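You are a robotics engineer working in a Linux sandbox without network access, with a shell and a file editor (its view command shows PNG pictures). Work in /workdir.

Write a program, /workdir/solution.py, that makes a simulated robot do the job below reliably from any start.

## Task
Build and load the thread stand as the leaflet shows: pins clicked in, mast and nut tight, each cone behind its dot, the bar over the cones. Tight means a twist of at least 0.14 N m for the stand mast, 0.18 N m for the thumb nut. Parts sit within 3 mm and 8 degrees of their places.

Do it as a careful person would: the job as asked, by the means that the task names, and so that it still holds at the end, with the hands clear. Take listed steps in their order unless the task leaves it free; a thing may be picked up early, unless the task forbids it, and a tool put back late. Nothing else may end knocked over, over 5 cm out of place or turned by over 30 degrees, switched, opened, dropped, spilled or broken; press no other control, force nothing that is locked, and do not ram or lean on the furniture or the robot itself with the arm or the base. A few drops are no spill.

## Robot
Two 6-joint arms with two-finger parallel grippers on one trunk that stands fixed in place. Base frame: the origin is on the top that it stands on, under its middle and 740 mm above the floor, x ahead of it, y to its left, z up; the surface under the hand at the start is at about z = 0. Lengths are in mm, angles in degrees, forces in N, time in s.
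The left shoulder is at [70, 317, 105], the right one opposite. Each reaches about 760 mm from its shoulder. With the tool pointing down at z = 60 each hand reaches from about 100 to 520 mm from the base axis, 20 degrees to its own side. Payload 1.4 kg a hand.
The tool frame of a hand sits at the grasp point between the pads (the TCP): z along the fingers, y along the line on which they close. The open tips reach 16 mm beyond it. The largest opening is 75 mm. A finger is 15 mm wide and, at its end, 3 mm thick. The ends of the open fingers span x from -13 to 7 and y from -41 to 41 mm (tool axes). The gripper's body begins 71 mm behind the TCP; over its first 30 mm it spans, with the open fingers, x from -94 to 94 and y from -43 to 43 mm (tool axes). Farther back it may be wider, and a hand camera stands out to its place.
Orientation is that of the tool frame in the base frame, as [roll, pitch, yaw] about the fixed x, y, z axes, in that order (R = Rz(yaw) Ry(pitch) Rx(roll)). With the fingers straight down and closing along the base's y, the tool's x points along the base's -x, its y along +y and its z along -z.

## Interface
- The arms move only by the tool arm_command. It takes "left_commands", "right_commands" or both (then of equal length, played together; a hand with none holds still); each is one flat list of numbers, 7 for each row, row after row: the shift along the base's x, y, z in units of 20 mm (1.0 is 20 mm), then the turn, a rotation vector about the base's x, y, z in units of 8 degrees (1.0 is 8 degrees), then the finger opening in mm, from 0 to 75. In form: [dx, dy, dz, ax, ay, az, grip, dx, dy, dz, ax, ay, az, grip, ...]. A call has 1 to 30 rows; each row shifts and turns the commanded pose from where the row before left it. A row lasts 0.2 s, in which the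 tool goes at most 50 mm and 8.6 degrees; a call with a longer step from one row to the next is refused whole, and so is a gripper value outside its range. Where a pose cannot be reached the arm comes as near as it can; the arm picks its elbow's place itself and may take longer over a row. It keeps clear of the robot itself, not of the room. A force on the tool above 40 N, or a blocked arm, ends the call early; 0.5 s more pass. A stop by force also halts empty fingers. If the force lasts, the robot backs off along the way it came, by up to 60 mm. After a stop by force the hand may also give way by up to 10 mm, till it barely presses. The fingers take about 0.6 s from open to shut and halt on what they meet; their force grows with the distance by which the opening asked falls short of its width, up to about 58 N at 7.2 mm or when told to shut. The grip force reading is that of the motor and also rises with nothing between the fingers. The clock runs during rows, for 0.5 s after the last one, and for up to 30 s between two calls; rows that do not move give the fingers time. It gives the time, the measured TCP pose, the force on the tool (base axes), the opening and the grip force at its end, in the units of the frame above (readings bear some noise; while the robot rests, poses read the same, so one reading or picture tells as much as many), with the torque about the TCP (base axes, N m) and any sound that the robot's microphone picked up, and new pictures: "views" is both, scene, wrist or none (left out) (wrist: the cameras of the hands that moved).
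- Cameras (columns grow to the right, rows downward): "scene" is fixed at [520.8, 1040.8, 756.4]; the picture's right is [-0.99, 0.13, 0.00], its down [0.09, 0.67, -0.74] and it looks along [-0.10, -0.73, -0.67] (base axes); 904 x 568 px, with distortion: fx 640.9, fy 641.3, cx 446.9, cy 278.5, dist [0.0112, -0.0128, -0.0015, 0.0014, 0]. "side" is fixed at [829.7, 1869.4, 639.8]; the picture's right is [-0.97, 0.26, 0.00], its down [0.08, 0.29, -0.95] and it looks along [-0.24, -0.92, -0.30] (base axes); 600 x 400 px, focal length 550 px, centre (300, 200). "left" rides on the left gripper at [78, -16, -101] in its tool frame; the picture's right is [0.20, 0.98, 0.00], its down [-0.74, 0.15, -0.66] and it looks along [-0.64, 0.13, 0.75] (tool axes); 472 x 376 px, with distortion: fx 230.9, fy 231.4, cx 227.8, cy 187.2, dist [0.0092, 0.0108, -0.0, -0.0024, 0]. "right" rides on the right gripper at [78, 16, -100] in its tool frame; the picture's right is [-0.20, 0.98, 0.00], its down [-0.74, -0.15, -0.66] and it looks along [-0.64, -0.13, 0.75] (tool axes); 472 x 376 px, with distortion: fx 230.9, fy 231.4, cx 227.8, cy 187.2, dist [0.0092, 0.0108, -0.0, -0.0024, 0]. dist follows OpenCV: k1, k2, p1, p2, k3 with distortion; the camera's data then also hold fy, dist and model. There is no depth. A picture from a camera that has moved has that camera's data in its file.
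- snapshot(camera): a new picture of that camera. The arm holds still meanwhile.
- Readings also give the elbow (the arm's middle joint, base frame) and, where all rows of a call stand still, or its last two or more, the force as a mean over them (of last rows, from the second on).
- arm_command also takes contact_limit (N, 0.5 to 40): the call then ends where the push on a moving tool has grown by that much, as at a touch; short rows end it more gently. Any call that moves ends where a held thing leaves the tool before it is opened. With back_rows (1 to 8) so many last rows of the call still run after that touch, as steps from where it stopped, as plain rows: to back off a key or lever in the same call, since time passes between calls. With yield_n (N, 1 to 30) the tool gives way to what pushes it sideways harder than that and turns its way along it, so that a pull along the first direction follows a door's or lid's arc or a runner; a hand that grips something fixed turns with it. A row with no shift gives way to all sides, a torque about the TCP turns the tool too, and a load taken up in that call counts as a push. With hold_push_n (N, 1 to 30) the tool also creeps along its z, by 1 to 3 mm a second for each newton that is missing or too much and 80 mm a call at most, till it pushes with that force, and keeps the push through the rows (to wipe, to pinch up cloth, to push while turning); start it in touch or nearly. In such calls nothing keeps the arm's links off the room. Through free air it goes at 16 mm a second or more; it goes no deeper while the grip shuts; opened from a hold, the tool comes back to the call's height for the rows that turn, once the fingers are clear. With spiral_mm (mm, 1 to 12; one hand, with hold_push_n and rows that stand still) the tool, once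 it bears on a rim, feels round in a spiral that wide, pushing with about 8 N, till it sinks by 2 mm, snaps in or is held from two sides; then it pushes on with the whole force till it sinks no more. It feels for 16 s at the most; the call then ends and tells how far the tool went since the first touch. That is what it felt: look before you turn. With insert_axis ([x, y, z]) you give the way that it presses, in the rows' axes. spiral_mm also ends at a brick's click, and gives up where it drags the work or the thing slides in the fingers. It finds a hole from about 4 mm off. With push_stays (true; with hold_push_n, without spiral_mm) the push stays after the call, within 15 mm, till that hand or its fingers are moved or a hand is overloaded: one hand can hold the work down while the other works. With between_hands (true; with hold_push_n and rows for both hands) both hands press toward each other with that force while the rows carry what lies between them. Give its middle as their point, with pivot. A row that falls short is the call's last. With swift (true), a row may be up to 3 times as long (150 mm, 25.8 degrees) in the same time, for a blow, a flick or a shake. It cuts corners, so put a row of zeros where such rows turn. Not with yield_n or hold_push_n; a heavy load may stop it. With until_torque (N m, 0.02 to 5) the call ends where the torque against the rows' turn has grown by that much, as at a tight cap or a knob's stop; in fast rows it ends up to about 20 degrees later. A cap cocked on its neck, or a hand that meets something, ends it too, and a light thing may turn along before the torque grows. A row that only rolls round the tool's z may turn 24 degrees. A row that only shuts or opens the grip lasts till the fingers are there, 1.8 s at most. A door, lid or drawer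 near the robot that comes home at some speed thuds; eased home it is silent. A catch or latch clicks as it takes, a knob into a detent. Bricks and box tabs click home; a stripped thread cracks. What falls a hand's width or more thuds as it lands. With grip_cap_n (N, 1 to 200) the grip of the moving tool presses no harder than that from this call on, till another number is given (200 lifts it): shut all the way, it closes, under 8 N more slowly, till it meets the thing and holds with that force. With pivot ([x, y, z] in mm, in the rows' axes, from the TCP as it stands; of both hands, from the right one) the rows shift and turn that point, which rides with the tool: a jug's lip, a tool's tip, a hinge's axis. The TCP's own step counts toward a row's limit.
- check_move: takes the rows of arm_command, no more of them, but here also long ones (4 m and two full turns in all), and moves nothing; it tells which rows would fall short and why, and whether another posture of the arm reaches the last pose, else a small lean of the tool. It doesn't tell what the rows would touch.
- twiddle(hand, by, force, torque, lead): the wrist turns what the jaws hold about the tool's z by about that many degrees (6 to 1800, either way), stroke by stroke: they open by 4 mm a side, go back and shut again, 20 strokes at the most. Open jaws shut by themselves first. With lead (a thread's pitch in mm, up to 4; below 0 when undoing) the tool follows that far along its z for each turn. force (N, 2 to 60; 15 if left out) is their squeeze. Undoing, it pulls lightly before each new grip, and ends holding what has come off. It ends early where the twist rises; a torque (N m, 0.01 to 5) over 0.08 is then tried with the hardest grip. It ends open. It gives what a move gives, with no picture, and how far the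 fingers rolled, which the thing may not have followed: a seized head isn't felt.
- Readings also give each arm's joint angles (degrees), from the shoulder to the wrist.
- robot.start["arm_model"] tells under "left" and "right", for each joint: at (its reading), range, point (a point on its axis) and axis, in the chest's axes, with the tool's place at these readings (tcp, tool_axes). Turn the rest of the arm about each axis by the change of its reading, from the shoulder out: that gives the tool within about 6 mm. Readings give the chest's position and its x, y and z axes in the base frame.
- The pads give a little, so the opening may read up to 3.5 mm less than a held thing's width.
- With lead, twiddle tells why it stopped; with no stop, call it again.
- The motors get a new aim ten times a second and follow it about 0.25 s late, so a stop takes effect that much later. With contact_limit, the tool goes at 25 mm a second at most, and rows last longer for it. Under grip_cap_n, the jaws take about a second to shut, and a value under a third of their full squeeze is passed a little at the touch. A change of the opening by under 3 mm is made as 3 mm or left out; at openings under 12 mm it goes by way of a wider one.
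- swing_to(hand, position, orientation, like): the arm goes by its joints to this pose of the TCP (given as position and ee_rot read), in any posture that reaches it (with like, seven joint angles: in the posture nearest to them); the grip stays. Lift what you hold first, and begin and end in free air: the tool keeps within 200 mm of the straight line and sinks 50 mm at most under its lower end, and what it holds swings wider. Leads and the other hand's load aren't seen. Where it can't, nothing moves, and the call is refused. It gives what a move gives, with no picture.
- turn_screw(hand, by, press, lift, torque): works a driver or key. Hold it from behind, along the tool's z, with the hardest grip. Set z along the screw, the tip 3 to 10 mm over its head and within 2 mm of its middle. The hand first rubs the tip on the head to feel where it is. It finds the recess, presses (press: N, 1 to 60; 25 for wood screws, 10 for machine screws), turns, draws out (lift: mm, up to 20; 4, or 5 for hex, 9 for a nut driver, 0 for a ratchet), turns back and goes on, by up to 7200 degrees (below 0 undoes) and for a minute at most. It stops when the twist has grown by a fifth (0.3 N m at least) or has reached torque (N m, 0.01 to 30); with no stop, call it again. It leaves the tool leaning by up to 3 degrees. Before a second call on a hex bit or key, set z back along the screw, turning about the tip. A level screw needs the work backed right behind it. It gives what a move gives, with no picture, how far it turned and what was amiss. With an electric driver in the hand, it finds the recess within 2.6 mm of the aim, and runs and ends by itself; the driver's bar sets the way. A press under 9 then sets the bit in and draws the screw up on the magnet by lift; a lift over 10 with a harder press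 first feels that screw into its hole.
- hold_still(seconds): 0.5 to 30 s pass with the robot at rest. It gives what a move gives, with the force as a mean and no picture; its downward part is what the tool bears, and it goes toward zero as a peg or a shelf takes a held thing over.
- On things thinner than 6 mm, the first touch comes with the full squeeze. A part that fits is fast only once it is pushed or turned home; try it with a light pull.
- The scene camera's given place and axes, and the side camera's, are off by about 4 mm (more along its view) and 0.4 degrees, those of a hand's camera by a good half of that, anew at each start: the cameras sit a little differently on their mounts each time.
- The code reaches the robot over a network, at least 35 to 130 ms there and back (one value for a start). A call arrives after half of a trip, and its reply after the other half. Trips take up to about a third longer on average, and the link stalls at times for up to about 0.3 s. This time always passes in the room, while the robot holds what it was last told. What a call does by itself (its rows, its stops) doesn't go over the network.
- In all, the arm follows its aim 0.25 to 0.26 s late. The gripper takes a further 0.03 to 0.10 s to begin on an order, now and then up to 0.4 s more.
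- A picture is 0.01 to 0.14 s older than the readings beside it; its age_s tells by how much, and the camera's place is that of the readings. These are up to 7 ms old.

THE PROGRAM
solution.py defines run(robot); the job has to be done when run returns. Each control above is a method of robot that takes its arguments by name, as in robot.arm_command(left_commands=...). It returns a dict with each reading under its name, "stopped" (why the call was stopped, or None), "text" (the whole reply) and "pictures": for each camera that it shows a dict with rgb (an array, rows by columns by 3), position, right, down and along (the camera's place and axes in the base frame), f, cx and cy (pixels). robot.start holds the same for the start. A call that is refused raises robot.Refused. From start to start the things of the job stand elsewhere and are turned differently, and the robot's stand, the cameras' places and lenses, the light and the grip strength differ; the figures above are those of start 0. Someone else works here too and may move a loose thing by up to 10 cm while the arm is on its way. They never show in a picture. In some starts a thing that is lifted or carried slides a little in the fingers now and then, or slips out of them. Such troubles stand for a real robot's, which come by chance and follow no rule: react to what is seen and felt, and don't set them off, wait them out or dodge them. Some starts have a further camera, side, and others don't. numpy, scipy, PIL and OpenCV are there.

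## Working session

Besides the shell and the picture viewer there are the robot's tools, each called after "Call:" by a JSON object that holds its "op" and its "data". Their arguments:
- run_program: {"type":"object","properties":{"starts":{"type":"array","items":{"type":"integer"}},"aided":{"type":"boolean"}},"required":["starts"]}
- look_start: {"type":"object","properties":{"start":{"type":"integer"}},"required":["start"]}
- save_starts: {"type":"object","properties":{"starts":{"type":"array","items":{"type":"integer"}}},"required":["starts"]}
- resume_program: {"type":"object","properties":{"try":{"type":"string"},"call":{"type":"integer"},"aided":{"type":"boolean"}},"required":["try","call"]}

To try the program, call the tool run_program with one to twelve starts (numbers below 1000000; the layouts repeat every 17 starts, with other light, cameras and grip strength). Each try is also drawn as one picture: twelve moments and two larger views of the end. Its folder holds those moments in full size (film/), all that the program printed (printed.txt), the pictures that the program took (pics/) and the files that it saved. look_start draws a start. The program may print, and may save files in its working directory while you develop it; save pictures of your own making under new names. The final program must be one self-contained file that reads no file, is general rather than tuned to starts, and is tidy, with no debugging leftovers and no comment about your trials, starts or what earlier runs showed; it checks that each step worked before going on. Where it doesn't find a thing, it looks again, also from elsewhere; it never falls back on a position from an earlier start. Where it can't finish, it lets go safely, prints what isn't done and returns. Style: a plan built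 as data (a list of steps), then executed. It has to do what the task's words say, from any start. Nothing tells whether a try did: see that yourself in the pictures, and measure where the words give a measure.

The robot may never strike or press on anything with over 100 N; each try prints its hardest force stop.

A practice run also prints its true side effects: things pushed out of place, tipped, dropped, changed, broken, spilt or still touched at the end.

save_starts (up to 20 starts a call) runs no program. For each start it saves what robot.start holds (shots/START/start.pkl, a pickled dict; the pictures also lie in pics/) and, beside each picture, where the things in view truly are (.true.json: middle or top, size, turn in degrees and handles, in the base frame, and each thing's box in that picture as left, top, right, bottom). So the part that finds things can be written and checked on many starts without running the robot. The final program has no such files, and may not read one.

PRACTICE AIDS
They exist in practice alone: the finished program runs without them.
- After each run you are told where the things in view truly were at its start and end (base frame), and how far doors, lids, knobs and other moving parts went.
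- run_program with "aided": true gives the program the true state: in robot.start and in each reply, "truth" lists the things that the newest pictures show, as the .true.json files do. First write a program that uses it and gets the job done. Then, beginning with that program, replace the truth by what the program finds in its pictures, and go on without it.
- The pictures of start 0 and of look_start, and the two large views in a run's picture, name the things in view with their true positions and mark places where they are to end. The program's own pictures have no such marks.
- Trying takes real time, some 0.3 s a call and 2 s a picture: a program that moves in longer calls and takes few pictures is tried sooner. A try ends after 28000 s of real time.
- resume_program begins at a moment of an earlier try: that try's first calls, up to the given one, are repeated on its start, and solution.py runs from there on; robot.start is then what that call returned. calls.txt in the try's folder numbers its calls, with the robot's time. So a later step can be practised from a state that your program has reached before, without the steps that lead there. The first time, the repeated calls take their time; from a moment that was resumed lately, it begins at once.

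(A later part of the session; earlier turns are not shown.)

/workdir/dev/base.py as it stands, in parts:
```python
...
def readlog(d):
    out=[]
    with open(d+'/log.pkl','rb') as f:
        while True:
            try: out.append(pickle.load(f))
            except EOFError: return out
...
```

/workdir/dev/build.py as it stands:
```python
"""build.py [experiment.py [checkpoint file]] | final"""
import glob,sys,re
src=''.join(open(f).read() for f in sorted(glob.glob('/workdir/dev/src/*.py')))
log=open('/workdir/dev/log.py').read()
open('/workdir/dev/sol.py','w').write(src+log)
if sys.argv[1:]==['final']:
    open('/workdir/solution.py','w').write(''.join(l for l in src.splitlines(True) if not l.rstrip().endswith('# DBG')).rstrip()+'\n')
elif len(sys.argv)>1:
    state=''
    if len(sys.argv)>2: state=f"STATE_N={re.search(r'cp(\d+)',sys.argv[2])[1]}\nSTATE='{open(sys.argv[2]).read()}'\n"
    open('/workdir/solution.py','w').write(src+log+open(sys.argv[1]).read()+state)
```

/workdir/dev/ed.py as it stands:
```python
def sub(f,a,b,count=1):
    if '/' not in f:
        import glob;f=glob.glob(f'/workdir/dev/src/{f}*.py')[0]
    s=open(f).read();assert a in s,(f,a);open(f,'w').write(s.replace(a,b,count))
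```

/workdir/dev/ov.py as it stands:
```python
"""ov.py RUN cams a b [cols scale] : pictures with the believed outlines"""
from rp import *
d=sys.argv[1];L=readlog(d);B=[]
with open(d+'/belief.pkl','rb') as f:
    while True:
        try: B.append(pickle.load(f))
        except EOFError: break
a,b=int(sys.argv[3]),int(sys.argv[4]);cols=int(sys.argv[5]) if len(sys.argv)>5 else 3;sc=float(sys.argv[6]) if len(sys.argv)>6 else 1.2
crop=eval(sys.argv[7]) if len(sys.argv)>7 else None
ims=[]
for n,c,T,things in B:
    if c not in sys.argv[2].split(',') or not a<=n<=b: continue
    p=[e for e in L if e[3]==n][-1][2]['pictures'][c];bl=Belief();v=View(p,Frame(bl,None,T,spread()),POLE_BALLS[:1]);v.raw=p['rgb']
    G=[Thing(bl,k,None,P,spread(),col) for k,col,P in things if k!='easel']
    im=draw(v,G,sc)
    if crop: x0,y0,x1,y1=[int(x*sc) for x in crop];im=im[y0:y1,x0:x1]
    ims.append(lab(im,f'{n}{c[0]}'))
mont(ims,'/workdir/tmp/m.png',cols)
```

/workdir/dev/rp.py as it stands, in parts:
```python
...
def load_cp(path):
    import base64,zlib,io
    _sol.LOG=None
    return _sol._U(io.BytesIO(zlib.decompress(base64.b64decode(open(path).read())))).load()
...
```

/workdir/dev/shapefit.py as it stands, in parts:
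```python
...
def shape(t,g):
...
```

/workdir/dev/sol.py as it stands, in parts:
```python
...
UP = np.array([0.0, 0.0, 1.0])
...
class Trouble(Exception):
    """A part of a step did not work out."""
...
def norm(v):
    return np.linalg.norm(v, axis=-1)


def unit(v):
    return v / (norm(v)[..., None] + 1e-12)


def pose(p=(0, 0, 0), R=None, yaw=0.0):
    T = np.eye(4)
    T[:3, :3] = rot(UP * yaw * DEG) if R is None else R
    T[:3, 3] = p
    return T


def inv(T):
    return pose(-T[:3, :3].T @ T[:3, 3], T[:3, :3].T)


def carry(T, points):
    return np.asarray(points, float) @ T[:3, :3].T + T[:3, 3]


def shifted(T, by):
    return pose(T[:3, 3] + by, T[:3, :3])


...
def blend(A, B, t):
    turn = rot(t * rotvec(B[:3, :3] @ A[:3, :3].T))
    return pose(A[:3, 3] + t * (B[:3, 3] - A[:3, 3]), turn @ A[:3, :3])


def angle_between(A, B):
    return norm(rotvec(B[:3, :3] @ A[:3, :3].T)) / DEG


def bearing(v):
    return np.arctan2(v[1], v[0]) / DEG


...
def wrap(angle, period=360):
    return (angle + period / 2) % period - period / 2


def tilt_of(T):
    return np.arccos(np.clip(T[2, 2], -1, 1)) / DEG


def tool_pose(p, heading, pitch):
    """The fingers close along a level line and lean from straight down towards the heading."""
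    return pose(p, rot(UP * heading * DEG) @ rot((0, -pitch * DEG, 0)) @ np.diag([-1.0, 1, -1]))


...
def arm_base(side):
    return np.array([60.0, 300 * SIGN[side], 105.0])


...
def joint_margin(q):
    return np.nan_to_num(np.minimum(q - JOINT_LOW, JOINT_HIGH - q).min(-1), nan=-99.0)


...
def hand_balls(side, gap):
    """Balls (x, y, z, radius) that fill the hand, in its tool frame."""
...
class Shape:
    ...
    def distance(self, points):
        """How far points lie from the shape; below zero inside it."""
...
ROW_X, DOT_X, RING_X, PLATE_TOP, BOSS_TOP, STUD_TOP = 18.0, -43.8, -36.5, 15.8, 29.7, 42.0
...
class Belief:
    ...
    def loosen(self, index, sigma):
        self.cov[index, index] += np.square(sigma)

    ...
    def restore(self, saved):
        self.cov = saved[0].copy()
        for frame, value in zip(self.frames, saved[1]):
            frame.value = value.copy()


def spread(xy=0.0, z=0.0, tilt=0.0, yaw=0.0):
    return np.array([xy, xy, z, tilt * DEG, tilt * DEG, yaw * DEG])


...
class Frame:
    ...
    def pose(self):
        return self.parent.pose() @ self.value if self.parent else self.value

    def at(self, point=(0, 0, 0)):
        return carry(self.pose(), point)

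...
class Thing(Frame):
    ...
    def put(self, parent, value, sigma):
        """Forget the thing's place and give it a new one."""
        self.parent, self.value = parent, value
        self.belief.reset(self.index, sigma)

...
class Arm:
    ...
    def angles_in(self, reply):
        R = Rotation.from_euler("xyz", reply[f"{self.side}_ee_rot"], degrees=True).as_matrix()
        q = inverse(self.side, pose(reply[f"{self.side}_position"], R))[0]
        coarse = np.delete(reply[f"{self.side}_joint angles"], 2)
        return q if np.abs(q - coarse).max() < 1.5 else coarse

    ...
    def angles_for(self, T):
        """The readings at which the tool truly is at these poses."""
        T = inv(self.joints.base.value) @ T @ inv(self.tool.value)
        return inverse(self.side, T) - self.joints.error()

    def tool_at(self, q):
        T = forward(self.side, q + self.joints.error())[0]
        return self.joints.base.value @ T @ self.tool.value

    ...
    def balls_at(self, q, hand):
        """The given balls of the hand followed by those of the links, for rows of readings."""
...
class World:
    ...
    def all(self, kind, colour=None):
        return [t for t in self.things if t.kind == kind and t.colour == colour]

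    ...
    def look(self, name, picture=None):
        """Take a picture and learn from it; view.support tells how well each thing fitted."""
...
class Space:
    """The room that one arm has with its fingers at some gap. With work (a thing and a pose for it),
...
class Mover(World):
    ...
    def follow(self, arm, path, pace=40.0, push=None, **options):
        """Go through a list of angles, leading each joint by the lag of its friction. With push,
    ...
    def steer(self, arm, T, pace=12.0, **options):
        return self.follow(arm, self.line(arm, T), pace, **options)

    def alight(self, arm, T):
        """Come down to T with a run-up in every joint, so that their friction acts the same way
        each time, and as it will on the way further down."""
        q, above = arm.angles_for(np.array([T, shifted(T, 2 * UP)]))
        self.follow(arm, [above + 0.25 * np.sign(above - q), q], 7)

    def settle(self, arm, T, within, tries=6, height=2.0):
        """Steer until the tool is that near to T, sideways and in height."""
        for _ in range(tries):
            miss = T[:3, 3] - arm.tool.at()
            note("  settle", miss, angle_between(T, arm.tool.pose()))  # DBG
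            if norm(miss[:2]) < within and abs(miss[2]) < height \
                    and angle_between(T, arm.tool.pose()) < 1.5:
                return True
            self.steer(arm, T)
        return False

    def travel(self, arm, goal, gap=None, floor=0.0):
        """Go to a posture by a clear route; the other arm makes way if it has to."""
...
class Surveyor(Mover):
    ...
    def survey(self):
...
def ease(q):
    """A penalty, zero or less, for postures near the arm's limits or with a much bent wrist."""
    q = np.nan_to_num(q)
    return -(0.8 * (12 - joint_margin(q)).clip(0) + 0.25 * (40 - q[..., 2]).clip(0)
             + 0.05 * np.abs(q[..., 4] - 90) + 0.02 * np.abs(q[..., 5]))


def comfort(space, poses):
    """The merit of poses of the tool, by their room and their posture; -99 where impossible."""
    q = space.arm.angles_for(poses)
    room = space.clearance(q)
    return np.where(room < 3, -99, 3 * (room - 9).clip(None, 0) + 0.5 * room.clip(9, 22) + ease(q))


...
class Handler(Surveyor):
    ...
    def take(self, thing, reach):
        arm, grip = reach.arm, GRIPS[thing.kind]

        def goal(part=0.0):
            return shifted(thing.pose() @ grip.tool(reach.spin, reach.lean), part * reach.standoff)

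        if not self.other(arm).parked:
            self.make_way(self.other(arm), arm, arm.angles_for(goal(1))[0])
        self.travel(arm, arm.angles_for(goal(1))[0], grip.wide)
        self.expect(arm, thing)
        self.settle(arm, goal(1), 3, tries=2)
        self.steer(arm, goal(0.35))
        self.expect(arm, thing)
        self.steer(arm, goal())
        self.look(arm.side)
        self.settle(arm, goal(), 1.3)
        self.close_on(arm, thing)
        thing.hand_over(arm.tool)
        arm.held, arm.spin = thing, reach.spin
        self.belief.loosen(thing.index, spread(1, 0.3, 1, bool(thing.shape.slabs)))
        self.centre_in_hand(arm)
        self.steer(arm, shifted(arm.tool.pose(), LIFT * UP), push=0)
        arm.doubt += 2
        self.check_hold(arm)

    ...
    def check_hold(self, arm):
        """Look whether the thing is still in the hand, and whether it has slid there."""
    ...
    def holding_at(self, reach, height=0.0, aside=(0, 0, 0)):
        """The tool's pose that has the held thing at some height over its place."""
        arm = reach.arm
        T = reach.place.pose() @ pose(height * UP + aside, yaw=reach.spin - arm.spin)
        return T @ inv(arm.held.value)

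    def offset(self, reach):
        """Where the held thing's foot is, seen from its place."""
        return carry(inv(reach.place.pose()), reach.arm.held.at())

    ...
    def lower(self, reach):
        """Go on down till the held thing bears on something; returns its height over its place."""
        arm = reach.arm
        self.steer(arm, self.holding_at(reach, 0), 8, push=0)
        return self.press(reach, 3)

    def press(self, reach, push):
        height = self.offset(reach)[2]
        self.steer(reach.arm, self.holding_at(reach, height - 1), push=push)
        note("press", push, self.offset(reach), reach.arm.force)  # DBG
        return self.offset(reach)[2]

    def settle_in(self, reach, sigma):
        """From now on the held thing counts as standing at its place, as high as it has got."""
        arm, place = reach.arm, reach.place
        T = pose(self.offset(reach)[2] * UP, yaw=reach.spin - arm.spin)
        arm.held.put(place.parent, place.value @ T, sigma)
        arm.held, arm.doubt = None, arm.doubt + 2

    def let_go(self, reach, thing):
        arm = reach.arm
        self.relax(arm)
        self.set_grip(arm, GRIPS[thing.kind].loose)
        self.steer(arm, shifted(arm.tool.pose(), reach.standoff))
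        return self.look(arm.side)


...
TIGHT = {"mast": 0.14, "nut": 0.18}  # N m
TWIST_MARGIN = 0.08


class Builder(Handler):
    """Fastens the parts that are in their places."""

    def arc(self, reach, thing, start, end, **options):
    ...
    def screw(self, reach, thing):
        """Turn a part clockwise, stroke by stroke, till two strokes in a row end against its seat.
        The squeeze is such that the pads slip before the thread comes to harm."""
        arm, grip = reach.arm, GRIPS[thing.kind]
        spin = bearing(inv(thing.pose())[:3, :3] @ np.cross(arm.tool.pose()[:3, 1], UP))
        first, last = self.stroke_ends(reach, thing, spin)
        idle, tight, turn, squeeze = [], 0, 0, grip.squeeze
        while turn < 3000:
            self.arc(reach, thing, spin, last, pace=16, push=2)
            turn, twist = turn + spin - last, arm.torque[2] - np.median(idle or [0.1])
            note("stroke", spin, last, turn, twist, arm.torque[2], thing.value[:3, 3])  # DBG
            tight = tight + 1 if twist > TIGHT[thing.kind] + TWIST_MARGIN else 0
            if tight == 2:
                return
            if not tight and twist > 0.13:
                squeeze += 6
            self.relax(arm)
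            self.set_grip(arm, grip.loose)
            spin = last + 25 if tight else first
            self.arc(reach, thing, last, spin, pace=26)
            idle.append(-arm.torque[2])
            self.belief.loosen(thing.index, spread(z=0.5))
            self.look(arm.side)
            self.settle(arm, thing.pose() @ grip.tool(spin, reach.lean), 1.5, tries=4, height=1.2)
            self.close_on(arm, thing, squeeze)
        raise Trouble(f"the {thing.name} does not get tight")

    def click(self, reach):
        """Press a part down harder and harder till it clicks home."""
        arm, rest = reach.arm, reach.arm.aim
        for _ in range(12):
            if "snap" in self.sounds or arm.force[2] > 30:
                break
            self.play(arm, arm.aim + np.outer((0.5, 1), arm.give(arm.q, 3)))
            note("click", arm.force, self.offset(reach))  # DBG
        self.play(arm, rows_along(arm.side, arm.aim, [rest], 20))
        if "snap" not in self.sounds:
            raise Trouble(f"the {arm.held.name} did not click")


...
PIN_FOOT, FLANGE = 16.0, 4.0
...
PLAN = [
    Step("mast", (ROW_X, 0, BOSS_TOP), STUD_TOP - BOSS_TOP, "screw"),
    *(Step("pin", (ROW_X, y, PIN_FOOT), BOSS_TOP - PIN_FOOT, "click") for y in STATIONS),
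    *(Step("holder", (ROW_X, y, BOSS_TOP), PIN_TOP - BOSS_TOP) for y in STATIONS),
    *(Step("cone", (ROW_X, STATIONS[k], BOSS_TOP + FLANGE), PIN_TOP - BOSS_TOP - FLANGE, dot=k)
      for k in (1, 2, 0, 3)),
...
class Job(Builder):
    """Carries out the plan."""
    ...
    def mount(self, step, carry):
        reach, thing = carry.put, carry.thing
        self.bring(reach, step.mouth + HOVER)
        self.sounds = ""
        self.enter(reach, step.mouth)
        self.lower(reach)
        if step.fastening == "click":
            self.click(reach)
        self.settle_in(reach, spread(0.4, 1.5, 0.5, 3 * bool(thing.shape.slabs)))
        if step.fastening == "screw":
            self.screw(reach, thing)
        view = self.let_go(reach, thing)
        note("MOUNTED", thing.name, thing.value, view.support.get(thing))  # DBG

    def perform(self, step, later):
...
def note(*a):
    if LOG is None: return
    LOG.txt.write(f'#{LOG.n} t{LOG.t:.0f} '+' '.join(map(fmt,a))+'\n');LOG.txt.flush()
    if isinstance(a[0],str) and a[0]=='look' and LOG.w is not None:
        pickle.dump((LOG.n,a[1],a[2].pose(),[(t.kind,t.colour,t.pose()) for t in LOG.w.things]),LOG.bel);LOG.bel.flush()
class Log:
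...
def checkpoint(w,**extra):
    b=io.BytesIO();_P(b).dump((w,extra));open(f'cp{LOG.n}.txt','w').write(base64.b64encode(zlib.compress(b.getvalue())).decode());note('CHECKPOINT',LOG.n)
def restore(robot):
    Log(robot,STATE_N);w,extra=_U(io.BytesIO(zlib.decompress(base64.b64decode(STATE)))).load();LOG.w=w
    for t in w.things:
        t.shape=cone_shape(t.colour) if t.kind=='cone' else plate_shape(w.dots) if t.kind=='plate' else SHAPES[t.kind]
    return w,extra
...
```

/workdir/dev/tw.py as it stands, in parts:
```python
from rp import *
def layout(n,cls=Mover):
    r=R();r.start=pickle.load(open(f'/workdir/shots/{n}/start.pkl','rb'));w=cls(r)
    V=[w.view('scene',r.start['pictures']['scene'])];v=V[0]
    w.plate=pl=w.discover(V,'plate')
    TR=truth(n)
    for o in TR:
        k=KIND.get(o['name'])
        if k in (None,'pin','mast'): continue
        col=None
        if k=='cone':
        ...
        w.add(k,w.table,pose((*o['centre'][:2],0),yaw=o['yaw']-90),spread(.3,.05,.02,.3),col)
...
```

```bash
cd /workdir && cat > tmp/t25.py <<'E'
import sys;sys.path.insert(0,'/workdir/dev')
from rp import *
L=readlog('runs/016_start1')
for cp,n,side in (('298',293,'left'),('323',318,'right')):
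    w,_=load_cp(f'runs/016_start1/cp{cp}.txt');a=w.arms[side]
    for m in (n-1,n):
        e=[e for e in L if e[3]==m][0];q=a.angles_in(e[2]);T=a.tool_at(q)[0]
        mast=w.all('mast')[0]
        print(side,m,'tcp',T[:3,3])
        for z in (100,121,147,165,185): print('  mast z',z,carry(inv(T),mast.at((0,0,z))))
        B=a.balls_at(q,hand_balls(side,31))[0];d=mast.shape.distance(carry(inv(mast.pose()),B[:,:3]))-B[:,3]
        k=np.argsort(d)[:3];print('  nearest',d[k],carry(inv(T),B[k,:3]),B[k,3])
E
OMP_NUM_THREADS=1 python3 tmp/t25.py; python3 dev/ov.py runs/016_start1 left,right 283 323 5 0.7
```

```text
left 292 tcp [436.9  -41.83 111.99]
  mast z 100 [-57.12 -18.09  16.31]
  mast z 121 [-68.77 -18.1   -1.16]
  mast z 147 [-83.2  -18.12 -22.78]
  mast z 165 [-93.19 -18.13 -37.76]
  mast z 185 [-104.29  -18.15  -54.39]
  nearest [13.69 18.08 21.18] [[-67.5 -28.  -58. ]
 [-48.  -25.5 -41. ]
 [-38.  -22.5 -27. ]] [12.5 10.   7. ]
left 293 tcp [436.93 -41.26  70.21]
  mast z 100 [-81.27 -18.59 -15.09]
  mast z 121 [-93.52 -18.87 -32.14]
  mast z 147 [-108.69  -19.22  -53.25]
  mast z 165 [-119.2   -19.46  -67.86]
  mast z 185 [-130.87  -19.73  -84.1 ]
  nearest [12.84 16.47 18.14] [[-67.5 -28.  -58. ]
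 [-78.  -11.  -84. ]
 [-78.  -34.  -84. ]] [12.5 16.  16. ]
right 317 tcp [ 440.64 -155.13  118.02]
  mast z 100 [-47.62  19.94  19.52]
  mast z 121 [-59.93  19.77   2.5 ]
  mast z 147 [-75.17  19.55 -18.56]
  mast z 165 [-85.72  19.41 -33.14]
  mast z 185 [-97.45  19.24 -49.34]
  nearest [11.96 13.79 16.18] [[-67.5  28.  -58. ]
 [-48.   25.5 -41. ]
 [-38.   22.5 -27. ]] [12.5 10.   7. ]
right 318 tcp [ 440.97 -154.19   78.57]
  mast z 100 [-70.48  20.05  -9.09]
  mast z 121 [-83.69  20.06 -25.41]
  mast z 147 [-100.04   20.06  -45.63]
  mast z 165 [-111.36   20.07  -59.62]
  mast z 185 [-123.94   20.07  -75.17]
  nearest [ 9.52 17.85 18.25] [[-67.5  28.  -58. ]
 [-48.   25.5 -41. ]
 [-78.   11.  -84. ]] [12.5 10.  16. ]
```

View /workdir/tmp/m.png

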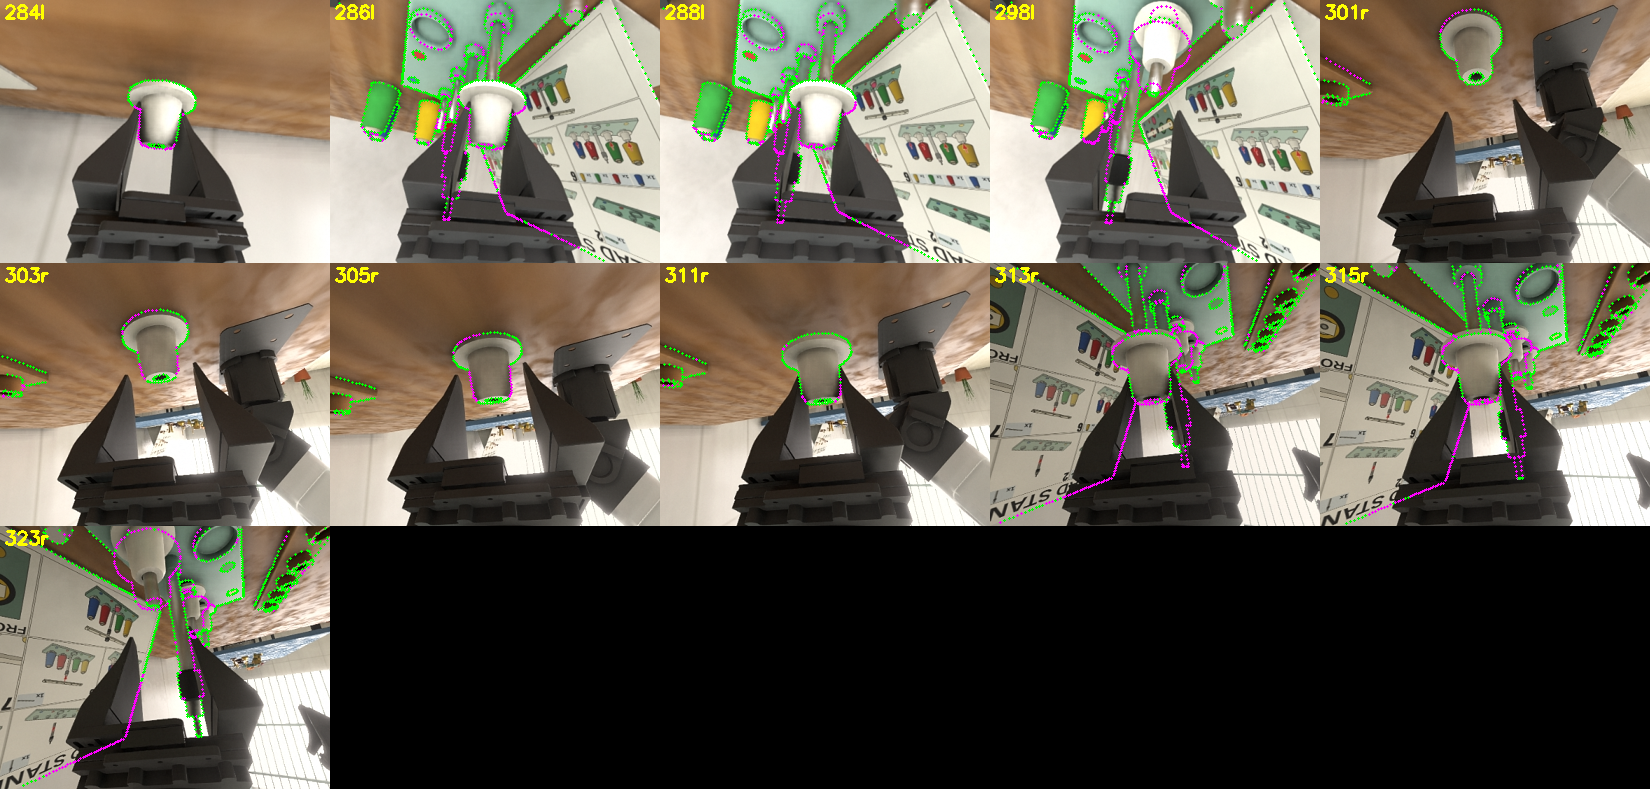

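```bash
cd /workdir && cat runs/015_start1/notes.txt runs/016_start1/notes.txt | grep -e settle -e closed | cut -c1-60 | awk '/settle/{printf "%s %s %s %s | ",$1,$4,$5,$6} /closed/{print $4}' | sed 's/#//g'; awk -F'[# ]' '$2>=346' runs/016_start1/notes.txt | grep -e inhand -e look | cut -c1-190
```

```text
10 [-1.26 -2.48 0.25] | 14 [1.11 0.58 0.09] | mast
30 [-2.39 -0.85 -5.31] | 31 [-1.03 -0.49 -0.63] | mast
38 [-2.14 -0.28 -1.39] | 39 [0.17 -1.03 -1.30] | 40 [-0.64 1.64 0.48] | 41 [-0.10 -0.78 0.67] | mast
48 [-0.09 0.24 -0.02] | mast
55 [-0.63 0.09 0.39] | mast
62 [-1.49 0.83 -0.70] | 63 [-0.82 -0.23 0.08] | mast
70 [1.14 -0.16 1.25] | 71 [0.10 -0.37 -0.47] | mast
78 [-0.34 0.33 -0.09] | mast
85 [-0.37 0.03 -0.52] | mast
92 [-0.96 1.11 -0.59] | mast
99 [0.80 -0.56 0.23] | mast
106 [0.09 -0.71 0.40] | mast
113 [-0.05 -0.12 -0.37] | mast
120 [0.44 -0.19 1.40] | 121 [0.76 -1.51 0.78] | 122 [0.44 1.41 0.60] | mast
131 [-1.78 -1.70 -0.14] | 135 [0.10 0.48 0.70] | pin
159 [-3.91 1.39 -4.31] | 160 [0.21 -0.26 1.73] | 164 [-0.25 -0.33 -0.28] | pin
188 [-1.78 0.33 -2.10] | 189 [0.37 0.45 1.17] | 193 [0.34 0.22 -1.34] | pin
188 [-1.71 0.55 -2.07] | 189 [0.71 0.33 0.49] | 193 [0.19 -0.70 -0.54] | pin
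217 [-0.41 -0.26 -2.74] | 218 [0.44 -0.04 -0.13] | 222 [-0.58 -0.92 0.12] | pin
247 [-0.68 0.88 0.96] | 251 [0.52 -0.18 -0.30] | holder
269 [-3.58 1.62 -0.92] | 270 [-0.70 -0.19 4.20] | 275 [1.70 0.40 1.55] | 276 [1.15 0.38 -2.05] | 277 [-2.21 -0.68 -4.53] | 278 [-0.62 2.15 -3.41] | 279 [-0.93 -1.10 -2.99] | 280 [-0.15 1.30 -2.09] | holder
301 [-0.84 0.56 -0.76] | 305 [-1.06 -1.17 -0.80] | 306 [0.63 1.05 3.06] | 307 [-0.43 2.73 3.53] | 308 [0.42 0.50 1.92] | holder
325 [-1.80 1.78 -3.99] | 326 [-0.55 0.12 -0.01] | 330 [-0.55 0.43 -0.34] | holder
348 [2.24 -1.83 -1.38] | 352 [-0.90 -0.07 2.05] | 353 [-0.15 -0.19 -0.15] | green
368 [-0.13 1.38 -3.38] | 369 [-0.87 -1.17 3.12] | 374 [0.35 -0.81 0.36] | green
392 [-1.07 -4.64 0.52] | 393 [-1.62 1.29 1.04] | 397 [0.28 0.13 -0.32] | red
#346 t567 look right pla111/0.7 lea72/1.0 mas42/0.9 pin14/0.8 pin27/0.9 hol65/1.0 hol79/0.2 con60/1.0
#348 t585 look right pla33/0.7 lea69/0.9 pin22/0.9 hol52/0.9 hol24/0.2 con58/1.0 con68/1.0 con48/0.9 con75/1.0
#350 t587 look right pla63/0.6 lea64/0.8 pin24/1.0 hol56/0.9 hol18/0.1 con57/0.8 con114/0.7 con36/0.8 con110/0.8
#352 t588 look right pla67/0.7 lea57/0.8 pin24/1.0 hol59/0.8 hol14/0.1 con29/0.9 con123/0.8 con82/0.9
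#356 t593 look right pla56/0.7 lea61/1.0 pin24/0.9 hol55/1.0 hol18/0.1 con15/0.6 con94/0.8 con15/1.0 con104/0.9
#356 t593 inhand P[56.45 0.12 58.86][-11.67 -134.69 4.90] (94, np.float64(0.7872340425531915))
#359 t602 look right con95/0.8
#359 t602 inhand P[56.43 0.14 58.85][-11.67 -134.72 4.92] (95, np.float64(0.7578947368421053))
#365 t610 look right rac72/0.8 con106/0.8
#368 t618 look left pla24/0.9 lea23/0.9 pin21/0.7 hol37/0.9 con70/1.0
#372 t622 look left pla26/0.9 lea23/0.4 hol26/0.9 con109/1.0
#374 t623 look left pla23/0.9 lea22/0.6 rac40/0.8 hol23/0.9 con140/0.8
#377 t627 look left pla26/0.8 lea38/0.6 hol28/0.8 con110/0.8
#377 t627 inhand P[44.82 0.23 66.02][-96.71 -115.60 30.08] (110, np.float64(0.7636363636363637))
#379 t632 look left pla92/0.7 lea65/1.0 mas39/0.9 pin14/0.9 pin21/0.7 hol28/1.0 hol40/0.2 con50/1.0 con110/0.8 con39/0.8 con50/0.8
#379 t632 inhand P[44.78 0.21 66.05][-96.75 -115.66 30.01] (110, np.float64(0.7636363636363637))
#381 t633 look left pla109/0.7 lea67/1.0 mas39/0.8 pin16/0.8 pin23/0.7 hol26/1.0 hol40/0.1 con52/0.9 con110/0.8 con33/0.8 con52/0.9
#381 t633 inhand P[44.76 0.20 66.07][-96.78 -115.69 29.97] (110, np.float64(0.7636363636363637))
#389 t645 look left pla82/0.8 lea93/0.9 mas79/0.7 pin16/0.8 pin21/0.7 hol28/1.0 hol41/0.1 con52/1.0 con66/0.9 con19/0.9 con52/0.9
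#392 t652 look right lea46/0.9 con80/1.0
#395 t655 look right lea49/1.0 con124/0.9
#397 t656 look right lea47/1.0 con134/0.8
```

```bash
cd /workdir && python3 - <<'E'
import sys;sys.path.insert(0,'dev')
from ed import sub
sub('60','''    def settle(self, arm, T, within, tries=6, height=2.0):
        """Steer until the tool is that near to T, sideways and in height."""
        for _ in range(tries):
            miss = T[:3, 3] - arm.tool.at()
            note("  settle", miss, angle_between(T, arm.tool.pose()))  # DBG
            if norm(miss[:2]) < within and abs(miss[2]) < height \\
                    and angle_between(T, arm.tool.pose()) < 1.5:
                return True
            self.steer(arm, T)
        return False
''','''    def settle(self, arm, T, within, height):
        """Steer until the tool is that near to T, sideways and in height, or nearly so."""
        for leniency in np.linspace(1, 2.2, 9):
            miss = T[:3, 3] - arm.tool.at()
            note("  settle", miss, angle_between(T, arm.tool.pose()))  # DBG
            if max(norm(miss[:2]) / within, abs(miss[2]) / height,
                   angle_between(T, arm.tool.pose()) / 2) < leniency:
                return
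            self.steer(arm, T)
        raise Trouble(f"the {arm.side} hand does not get to its place")
''')
sub('80','''        self.settle(arm, goal(1), 3, tries=2)
''','''        self.settle(arm, goal(1), 5, 8)
''')
sub('80','''        self.settle(arm, goal(), 1.3)
''','''        self.settle(arm, goal(), 2, 2.2)
''')
sub('85','''reach.lean), 1.5, tries=4, height=1.2)''','''reach.lean), 1.8, 1.5)''')
sub('80','''        """Go on down till the held thing bears on something; returns its height over its place."""
        arm = reach.arm
        self.steer(arm, self.holding_at(reach, 0), 8, push=0)
        return self.press(reach, 3)

    def press(self, reach, push):
        height = self.offset(reach)[2]
        self.steer(reach.arm, self.holding_at(reach, height - 1), push=push)
        note("press", push, self.offset(reach), reach.arm.force)  # DBG
        return self.offset(reach)[2]
''','''        """Go on down, in short steps, till the held thing bears on something."""
        height = self.offset(reach)[2]
        for _ in range(12):
            goal = max(height - 12, -2)
            self.steer(reach.arm, self.holding_at(reach, goal), 8, push=0)
            before, height = height, self.offset(reach)[2]
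            note("lower", self.offset(reach), reach.arm.force)  # DBG
            if height < 1.5 or height > (before + goal) / 2:
                return
''')
sub('85','''    def click(self, reach):''','''    def centre(self, reach):
        """Set a part that has some play down again till it stands in the middle of its place."""
        for allowed in np.linspace(0.9, 2, 8):
            self.check_hold(reach.arm)
            note("centre", self.offset(reach))  # DBG
            if norm(self.offset(reach)[:2]) < allowed:
                return
            self.steer(reach.arm, self.holding_at(reach, 9))
            self.alight(reach.arm, self.holding_at(reach, 4))
            self.lower(reach)

    def skew(self, bar):
        """By how much the bar is turned from the row of the cones."""
        return wrap(bearing((inv(self.plate.pose()) @ bar.pose())[:3, 0]), 180)

    def shove(self, bar, turn):
        """The arm and the tool's poses with which shut fingers best turn the bar on the mast."""
        best, T = (-99.0, None, None), bar.pose()
        turns = np.linspace(-4 * np.sign(turn), turn, 3 + int(abs(turn) / 5))
        for arm in self.arms.values():
            spaces = [Space(self, arm, 0, alone=True, work=(bar, T @ pose(yaw=turns[k] + 5 * np.sign(turn))))
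                      for k in (0, -1)]
            for end, lean in itertools.product((-125, -95, 95, 125), (20, 30, 40)):
                side = np.sign(end * turn)
                poses = []
                for P in (T @ pose(yaw=angle) for angle in turns):
                    tip = carry(P, (side * 11, end, -7))
                    heading = bearing(tip - arm_base(arm.side))
                    tool = tool_pose((0, 0, 0), heading, lean)
                    finger = carry(tool, PUSHER)
                    finger = finger[finger[:, 2] < finger[:, 2].min() + 17]
                    out = side * P[:3, 0]
                    poses.append(shifted(tool, tip - finger[0] - out * ((finger - finger[0]) @ out).min()))
                poses = np.array([shifted(poses[0], 35 * UP), *poses, shifted(poses[-1], 35 * UP)])
                merit = min(comfort(spaces[0], poses[:2]).min(), comfort(spaces[1], poses[-2:]).min(),
                            ease(arm.angles_for(poses)).min() + 6) + 0.03 * abs(end) \\
                    + 4 * (unit(poses[-2, :3, 2] * [1, 1, 0]) @ -out)
                best = max(best, (merit, arm, poses), key=lambda entry: entry[0])
        note("shove", turn, best[0], best[1].side, best[2][1], best[2][-2])  # DBG
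        if best[0] < -30:
            raise Trouble("no arm can turn the bar")
        return best[1:]

    def swivel(self, bar):
        """Push the bar round till it lies over the cones."""
        for allowed in np.linspace(1.5, 4, 7):
            self.look("scene")
            skew = self.skew(bar)
            note("skew", skew, bar.value)  # DBG
            if abs(skew) < allowed:
                return
            turn = -skew * (0.92 if abs(skew) > 15 else 1)
            arm, poses = self.shove(bar, turn)
            self.travel(arm, arm.angles_for(poses[0])[0], 0)
            self.look(arm.side)
            self.steer(arm, poses[1])
            self.follow(arm, arm.angles_for(poses[2:-1]), 4)
            bar.value = bar.value @ pose(yaw=turn)
            self.belief.loosen(bar.index, spread(0.2, 0, 0.5, 4))
            self.steer(arm, poses[-3] if abs(turn) < 3 else blend(poses[-2], poses[-3], 1))
            self.steer(arm, shifted(arm.tool.pose(), 35 * UP))
            self.look(arm.side)
        raise Trouble("the bar does not stay over the cones")

    def click(self, reach):''')
sub('85','''TWIST_MARGIN = 0.08
''','''TWIST_MARGIN = 0.08
# Points on the edges of the shut fingers, from their tip back.
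PUSHER = np.array([(0, 0, 17.0)] + [(x, side * y, z) for z, far, y in
                                    ((17, -5, 3), (11, -10.5, 4), (5, -16, 5), (-1, -21.5, 6), (-7, -27, 7))
                                    for x in (5, far) for side in (-1, 1)])
''')
sub('90','''            self.click(reach)
''','''            self.click(reach)
        if step.fastening == "centre":
            self.centre(reach)
''')
sub('90','''PIN_TOP - BOSS_TOP - FLANGE, dot=k)''','''PIN_TOP - BOSS_TOP - FLANGE, "centre", k)''')
sub('90','''        self.settle_in(reach, spread(0.4, 1.5, 0.5, 3 * bool(thing.shape.slabs)))
        if step.fastening == "screw":
            self.screw(reach, thing)
        view = self.let_go(reach, thing)
''','''        play = 1.2 if step.fastening == "centre" else 0.4
        self.settle_in(reach, spread(play, 1.5, 0.5, 3 * bool(thing.shape.slabs)))
        if step.fastening == "screw":
            self.screw(reach, thing)
        else:
            thing.value[2, 3] = step.foot[2]
        view = self.let_go(reach, thing)
        if step.fastening == "swivel":
            checkpoint(self, k=PLAN.index(step), swivel=1)  # DBG
            self.swivel(thing)
''')
E
cat > tmp/e11.py <<'E'
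import traceback
def run(robot):
    if 'STATE' in globals():
        w,x=restore(robot);k0=x['k'];w.sounds=''
        for t in w.all('holder'):
            if t.parent is w.plate: t.value[2,3]=BOSS_TOP
        if x.get('swivel'): w.swivel(w.all('bar')[0]);k0+=1;checkpoint(w,k=k0)
    else:
        r=Log(robot);w=r.w=Job(r);w.survey();k0=0;checkpoint(w,k=0)
    for k in range(k0,len(PLAN)):
        t0=time.process_time()
        try: w.look('scene');w.perform(PLAN[k],PLAN[k+1:])
        except Exception as e:
            note('FAIL',traceback.format_exc());print('FAIL',k,repr(e));return
        checkpoint(w,k=k+1);note('DONE',k,str(PLAN[k]),time.process_time()-t0)
E
python3 dev/build.py tmp/e11.py runs/016_start1/cp389.txt; cat > tmp/t26.py <<'E'
import sys;sys.path.insert(0,'/workdir/dev')
from tw import *
for n in (1,5,0,10):
  w=layout(n,Job);bar=w.all('bar')[0];w.all('mast')[0].put(w.plate,pose(PLAN[0].foot),spread())
  for c,s in zip([t for t in w.things if t.kind=='cone'],PLAN[9:13]): c.put(w.plate,pose(s.foot),spread())
  for yaw in (-55,55,-4,4):
    bar.put(w.plate,pose(PLAN[13].foot,yaw=yaw),spread())
    t0=time.time()
    try: arm,P=w.shove(bar,-yaw);print(n,yaw,arm.side,carry(inv(w.plate.pose()),P[[1,-2],:3,3]).ravel(),'lean',180-tilt_of(P[1]),joint_margin(arm.angles_for(P)).min(),time.time()-t0)
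    except Trouble as e: print(n,yaw,e)
E
OMP_NUM_THREADS=1 python3 tmp/t26.py
```

```text
1 -55 right [-105.01  -54.45  202.42   -8.08 -126.59  202.42] lean 30.0 18.220087491103627 0.055396080017089844
1 55 right [-105.51   43.15  200.72   -7.08  117.89  200.72] lean 40.0 27.84767607695543 0.05810070037841797
1 -4 right [ -26.23 -123.74  200.72   -8.6  -127.05  200.72] lean 40.0 33.09652239739101 0.042937278747558594
1 4 left [-24.61 128.2  200.72  -7.52 131.51 200.72] lean 40.0 30.870982069563723 0.04751276969909668
5 -55 right [-105.06  -54.38  202.42   -8.09 -126.66  202.42] lean 30.0 18.063572796588346 0.05554008483886719
5 55 right [-105.36   43.05  200.72   -7.    117.79  200.72] lean 40.0 28.392848562350373 0.05842852592468262
5 -4 right [ -26.23 -123.83  200.72   -8.6  -127.14  200.72] lean 40.0 32.908564700121495 0.04265761375427246
5 4 left [-24.61 128.19 200.72  -7.52 131.51 200.72] lean 40.0 31.090057316318813 0.04667401313781738
0 -55 left [-105.13  -54.29  202.42   -8.09 -126.64  202.42] lean 30.0 17.023705138482015 0.05611467361450195
0 55 left [-105.03   42.86  200.72   -6.82  117.59  200.72] lean 40.0 30.6702863717289 0.054613351821899414
0 -4 left [ -26.23 -123.82  200.72   -8.6  -127.11  200.72] lean 40.0 31.89104641396959 0.044915199279785156
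0 4 left [-23.84 113.88 200.72  -6.82 117.59 200.72] lean 40.0 30.6702863717289 0.04391074180603027
10 -55 right [-105.5   -53.31  202.42   -7.82 -125.55  202.42] lean 30.0 17.403843247489817 0.06044507026672363
10 55 right [-106.32   43.77  200.72   -7.55  118.53  200.72] lean 40.0 31.128933431470443 0.05989217758178711
10 -4 right [ -26.08 -122.39  200.72   -8.34 -125.71  200.72] lean 40.0 32.84671765878726 0.045974016189575195
10 4 right [-24.54 114.85 200.72  -7.55 118.53 200.72] lean 40.0 31.128933431470443 0.051679372787475586
```

```bash
cd /workdir && python3 - <<'E'
import sys;sys.path.insert(0,'dev')
from ed import sub
sub('85','''poses[-3] if abs(turn) < 3 else blend(poses[-2], poses[-3], 1))''','''poses[-3])''')
E
python3 dev/build.py tmp/e11.py runs/016_start1/cp389.txt
```

```text
(no output)
```

Call:
{"op": "resume_program", "data": {"try": "016_start1", "call": 389}}

```text
start 1: the program ran to its end; ended at 651 s after 4 calls; force stops 0; side effects: none; picture: runs/017_start1/film.png
truly, at the start (base frame, mm): cone holder middle [459.0, 161.0, 20.0], turned -58.0 degrees; overlock cone middle [429.0, -355.0, 54.0], turned -110.0 degrees; cone holder middle [169.0, -30.0, 20.0], turned 58.0 degrees; overlock cone middle [328.0, -342.0, 54.0], turned -10.0 degrees; cone holder middle [642.0, 208.0, 20.0], turned 44.0 degrees; overlock cone middle [526.0, -469.0, 54.0], turned -69.0 degrees; cone holder middle [149.0, 177.0, 20.0], turned -143.0 degrees; overlock cone middle [329.0, -438.0, 54.0], turned -106.0 degrees; guide bar middle [187.0, -247.0, 5.0], turned -92.0 degrees; pin cushion middle [201.0, 67.0, 17.0], turned 5.0 degrees; spool pin middle [308.0, 161.0, 51.0], turned -98.0 degrees; spool pin middle [301.0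, 113.0, 51.0], turned -98.0 degrees; spool pin middle [295.0, 66.0, 51.0], turned -98.0 degrees; spool pin middle [289.0, 18.0, 51.0], turned -98.0 degrees; stand mast middle [281.0, -37.0, 103.0], turned -98.0 degrees; thumb nut middle [282.0, -126.0, 9.0], turned -72.0 degrees
truly, at the end (base frame, mm): cone holder middle [438.0, 35.0, 50.0], turned -78.0 degrees; overlock cone middle [429.0, -355.0, 54.0], turned -110.0 degrees; cone holder middle [438.0, -236.0, 50.0], turned 8.0 degrees; overlock cone middle [436.0, -41.0, 88.0], turned 12.0 degrees; cone holder middle [438.0, -42.0, 50.0], turned -17.0 degrees; overlock cone middle [492.0, -435.0, 54.0], turned -70.0 degrees; cone holder middle [438.0, -158.0, 50.0], turned -153.0 degrees; overlock cone middle [329.0, -438.0, 54.0], turned -106.0 degrees; guide bar middle [187.0, -247.0, 5.0], turned -92.0 degrees; pin cushion middle [201.0, 67.0, 17.0], turned 5.0 degrees; spool pin middle [439.0, 35.0, 57.0], turned -112.0 degrees; spool pin middle [438.0, -42.0, 57.0], turned -121.0 degrees; spool pin middle [438.0, -235.0, 57.0], turned -140.0 degrees; spool pin middle [438.0, -158.0, 57.0], turned -124.0 degrees; stand mast middle [438.0, -100.0, 123.0], turned -120.0 degrees; thumb nut middle [282.0, -126.0, 9.0], turned -72.0 degrees
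FAIL 10 Astray('the red cone is not where it was')
```

```bash
cd /workdir; grep -v -e 'look [lr]' -e settle -e inhand -e lower runs/017_start1/notes.txt | cut -c1-220 | head -120
```

```text
#390 t0 look scene pla178/0.9 lea121/1.0 rac136/0.9 mas57/0.9 pin22/1.0 pin22/1.0 hol36/1.0 hol40/1.0 hol17/0.6 con58/1.0 con61/0.9 con57/1.0 con45/1.0 bar154/0.9 nut30/1.0 cus39/1.0
#390 t0 CARRY red cone 2.76 right 30.00 340 70 P[439.69 -158.75 33.69][-0.02 0.03 0.06]
#393 t651 FAIL Traceback (most recent call last):
  File "solution.py", line 2090, in run
    try: w.look('scene');w.perform(PLAN[k],PLAN[k+1:])
                         ~~~~~~~~~^^^^^^^^^^^^^^^^^^^^
  File "solution.py", line 2028, in perform
    self.take(carry.thing, carry.take)
    ~~~~~~~~~^^^^^^^^^^^^^^^^^^^^^^^^^
  File "solution.py", line 1691, in take
    self.expect(arm, thing)
    ~~~~~~~~~~~^^^^^^^^^^^^
  File "solution.py", line 1711, in expect
    raise Astray(thing)
<run_path>.Astray: the red cone is not where it was
```

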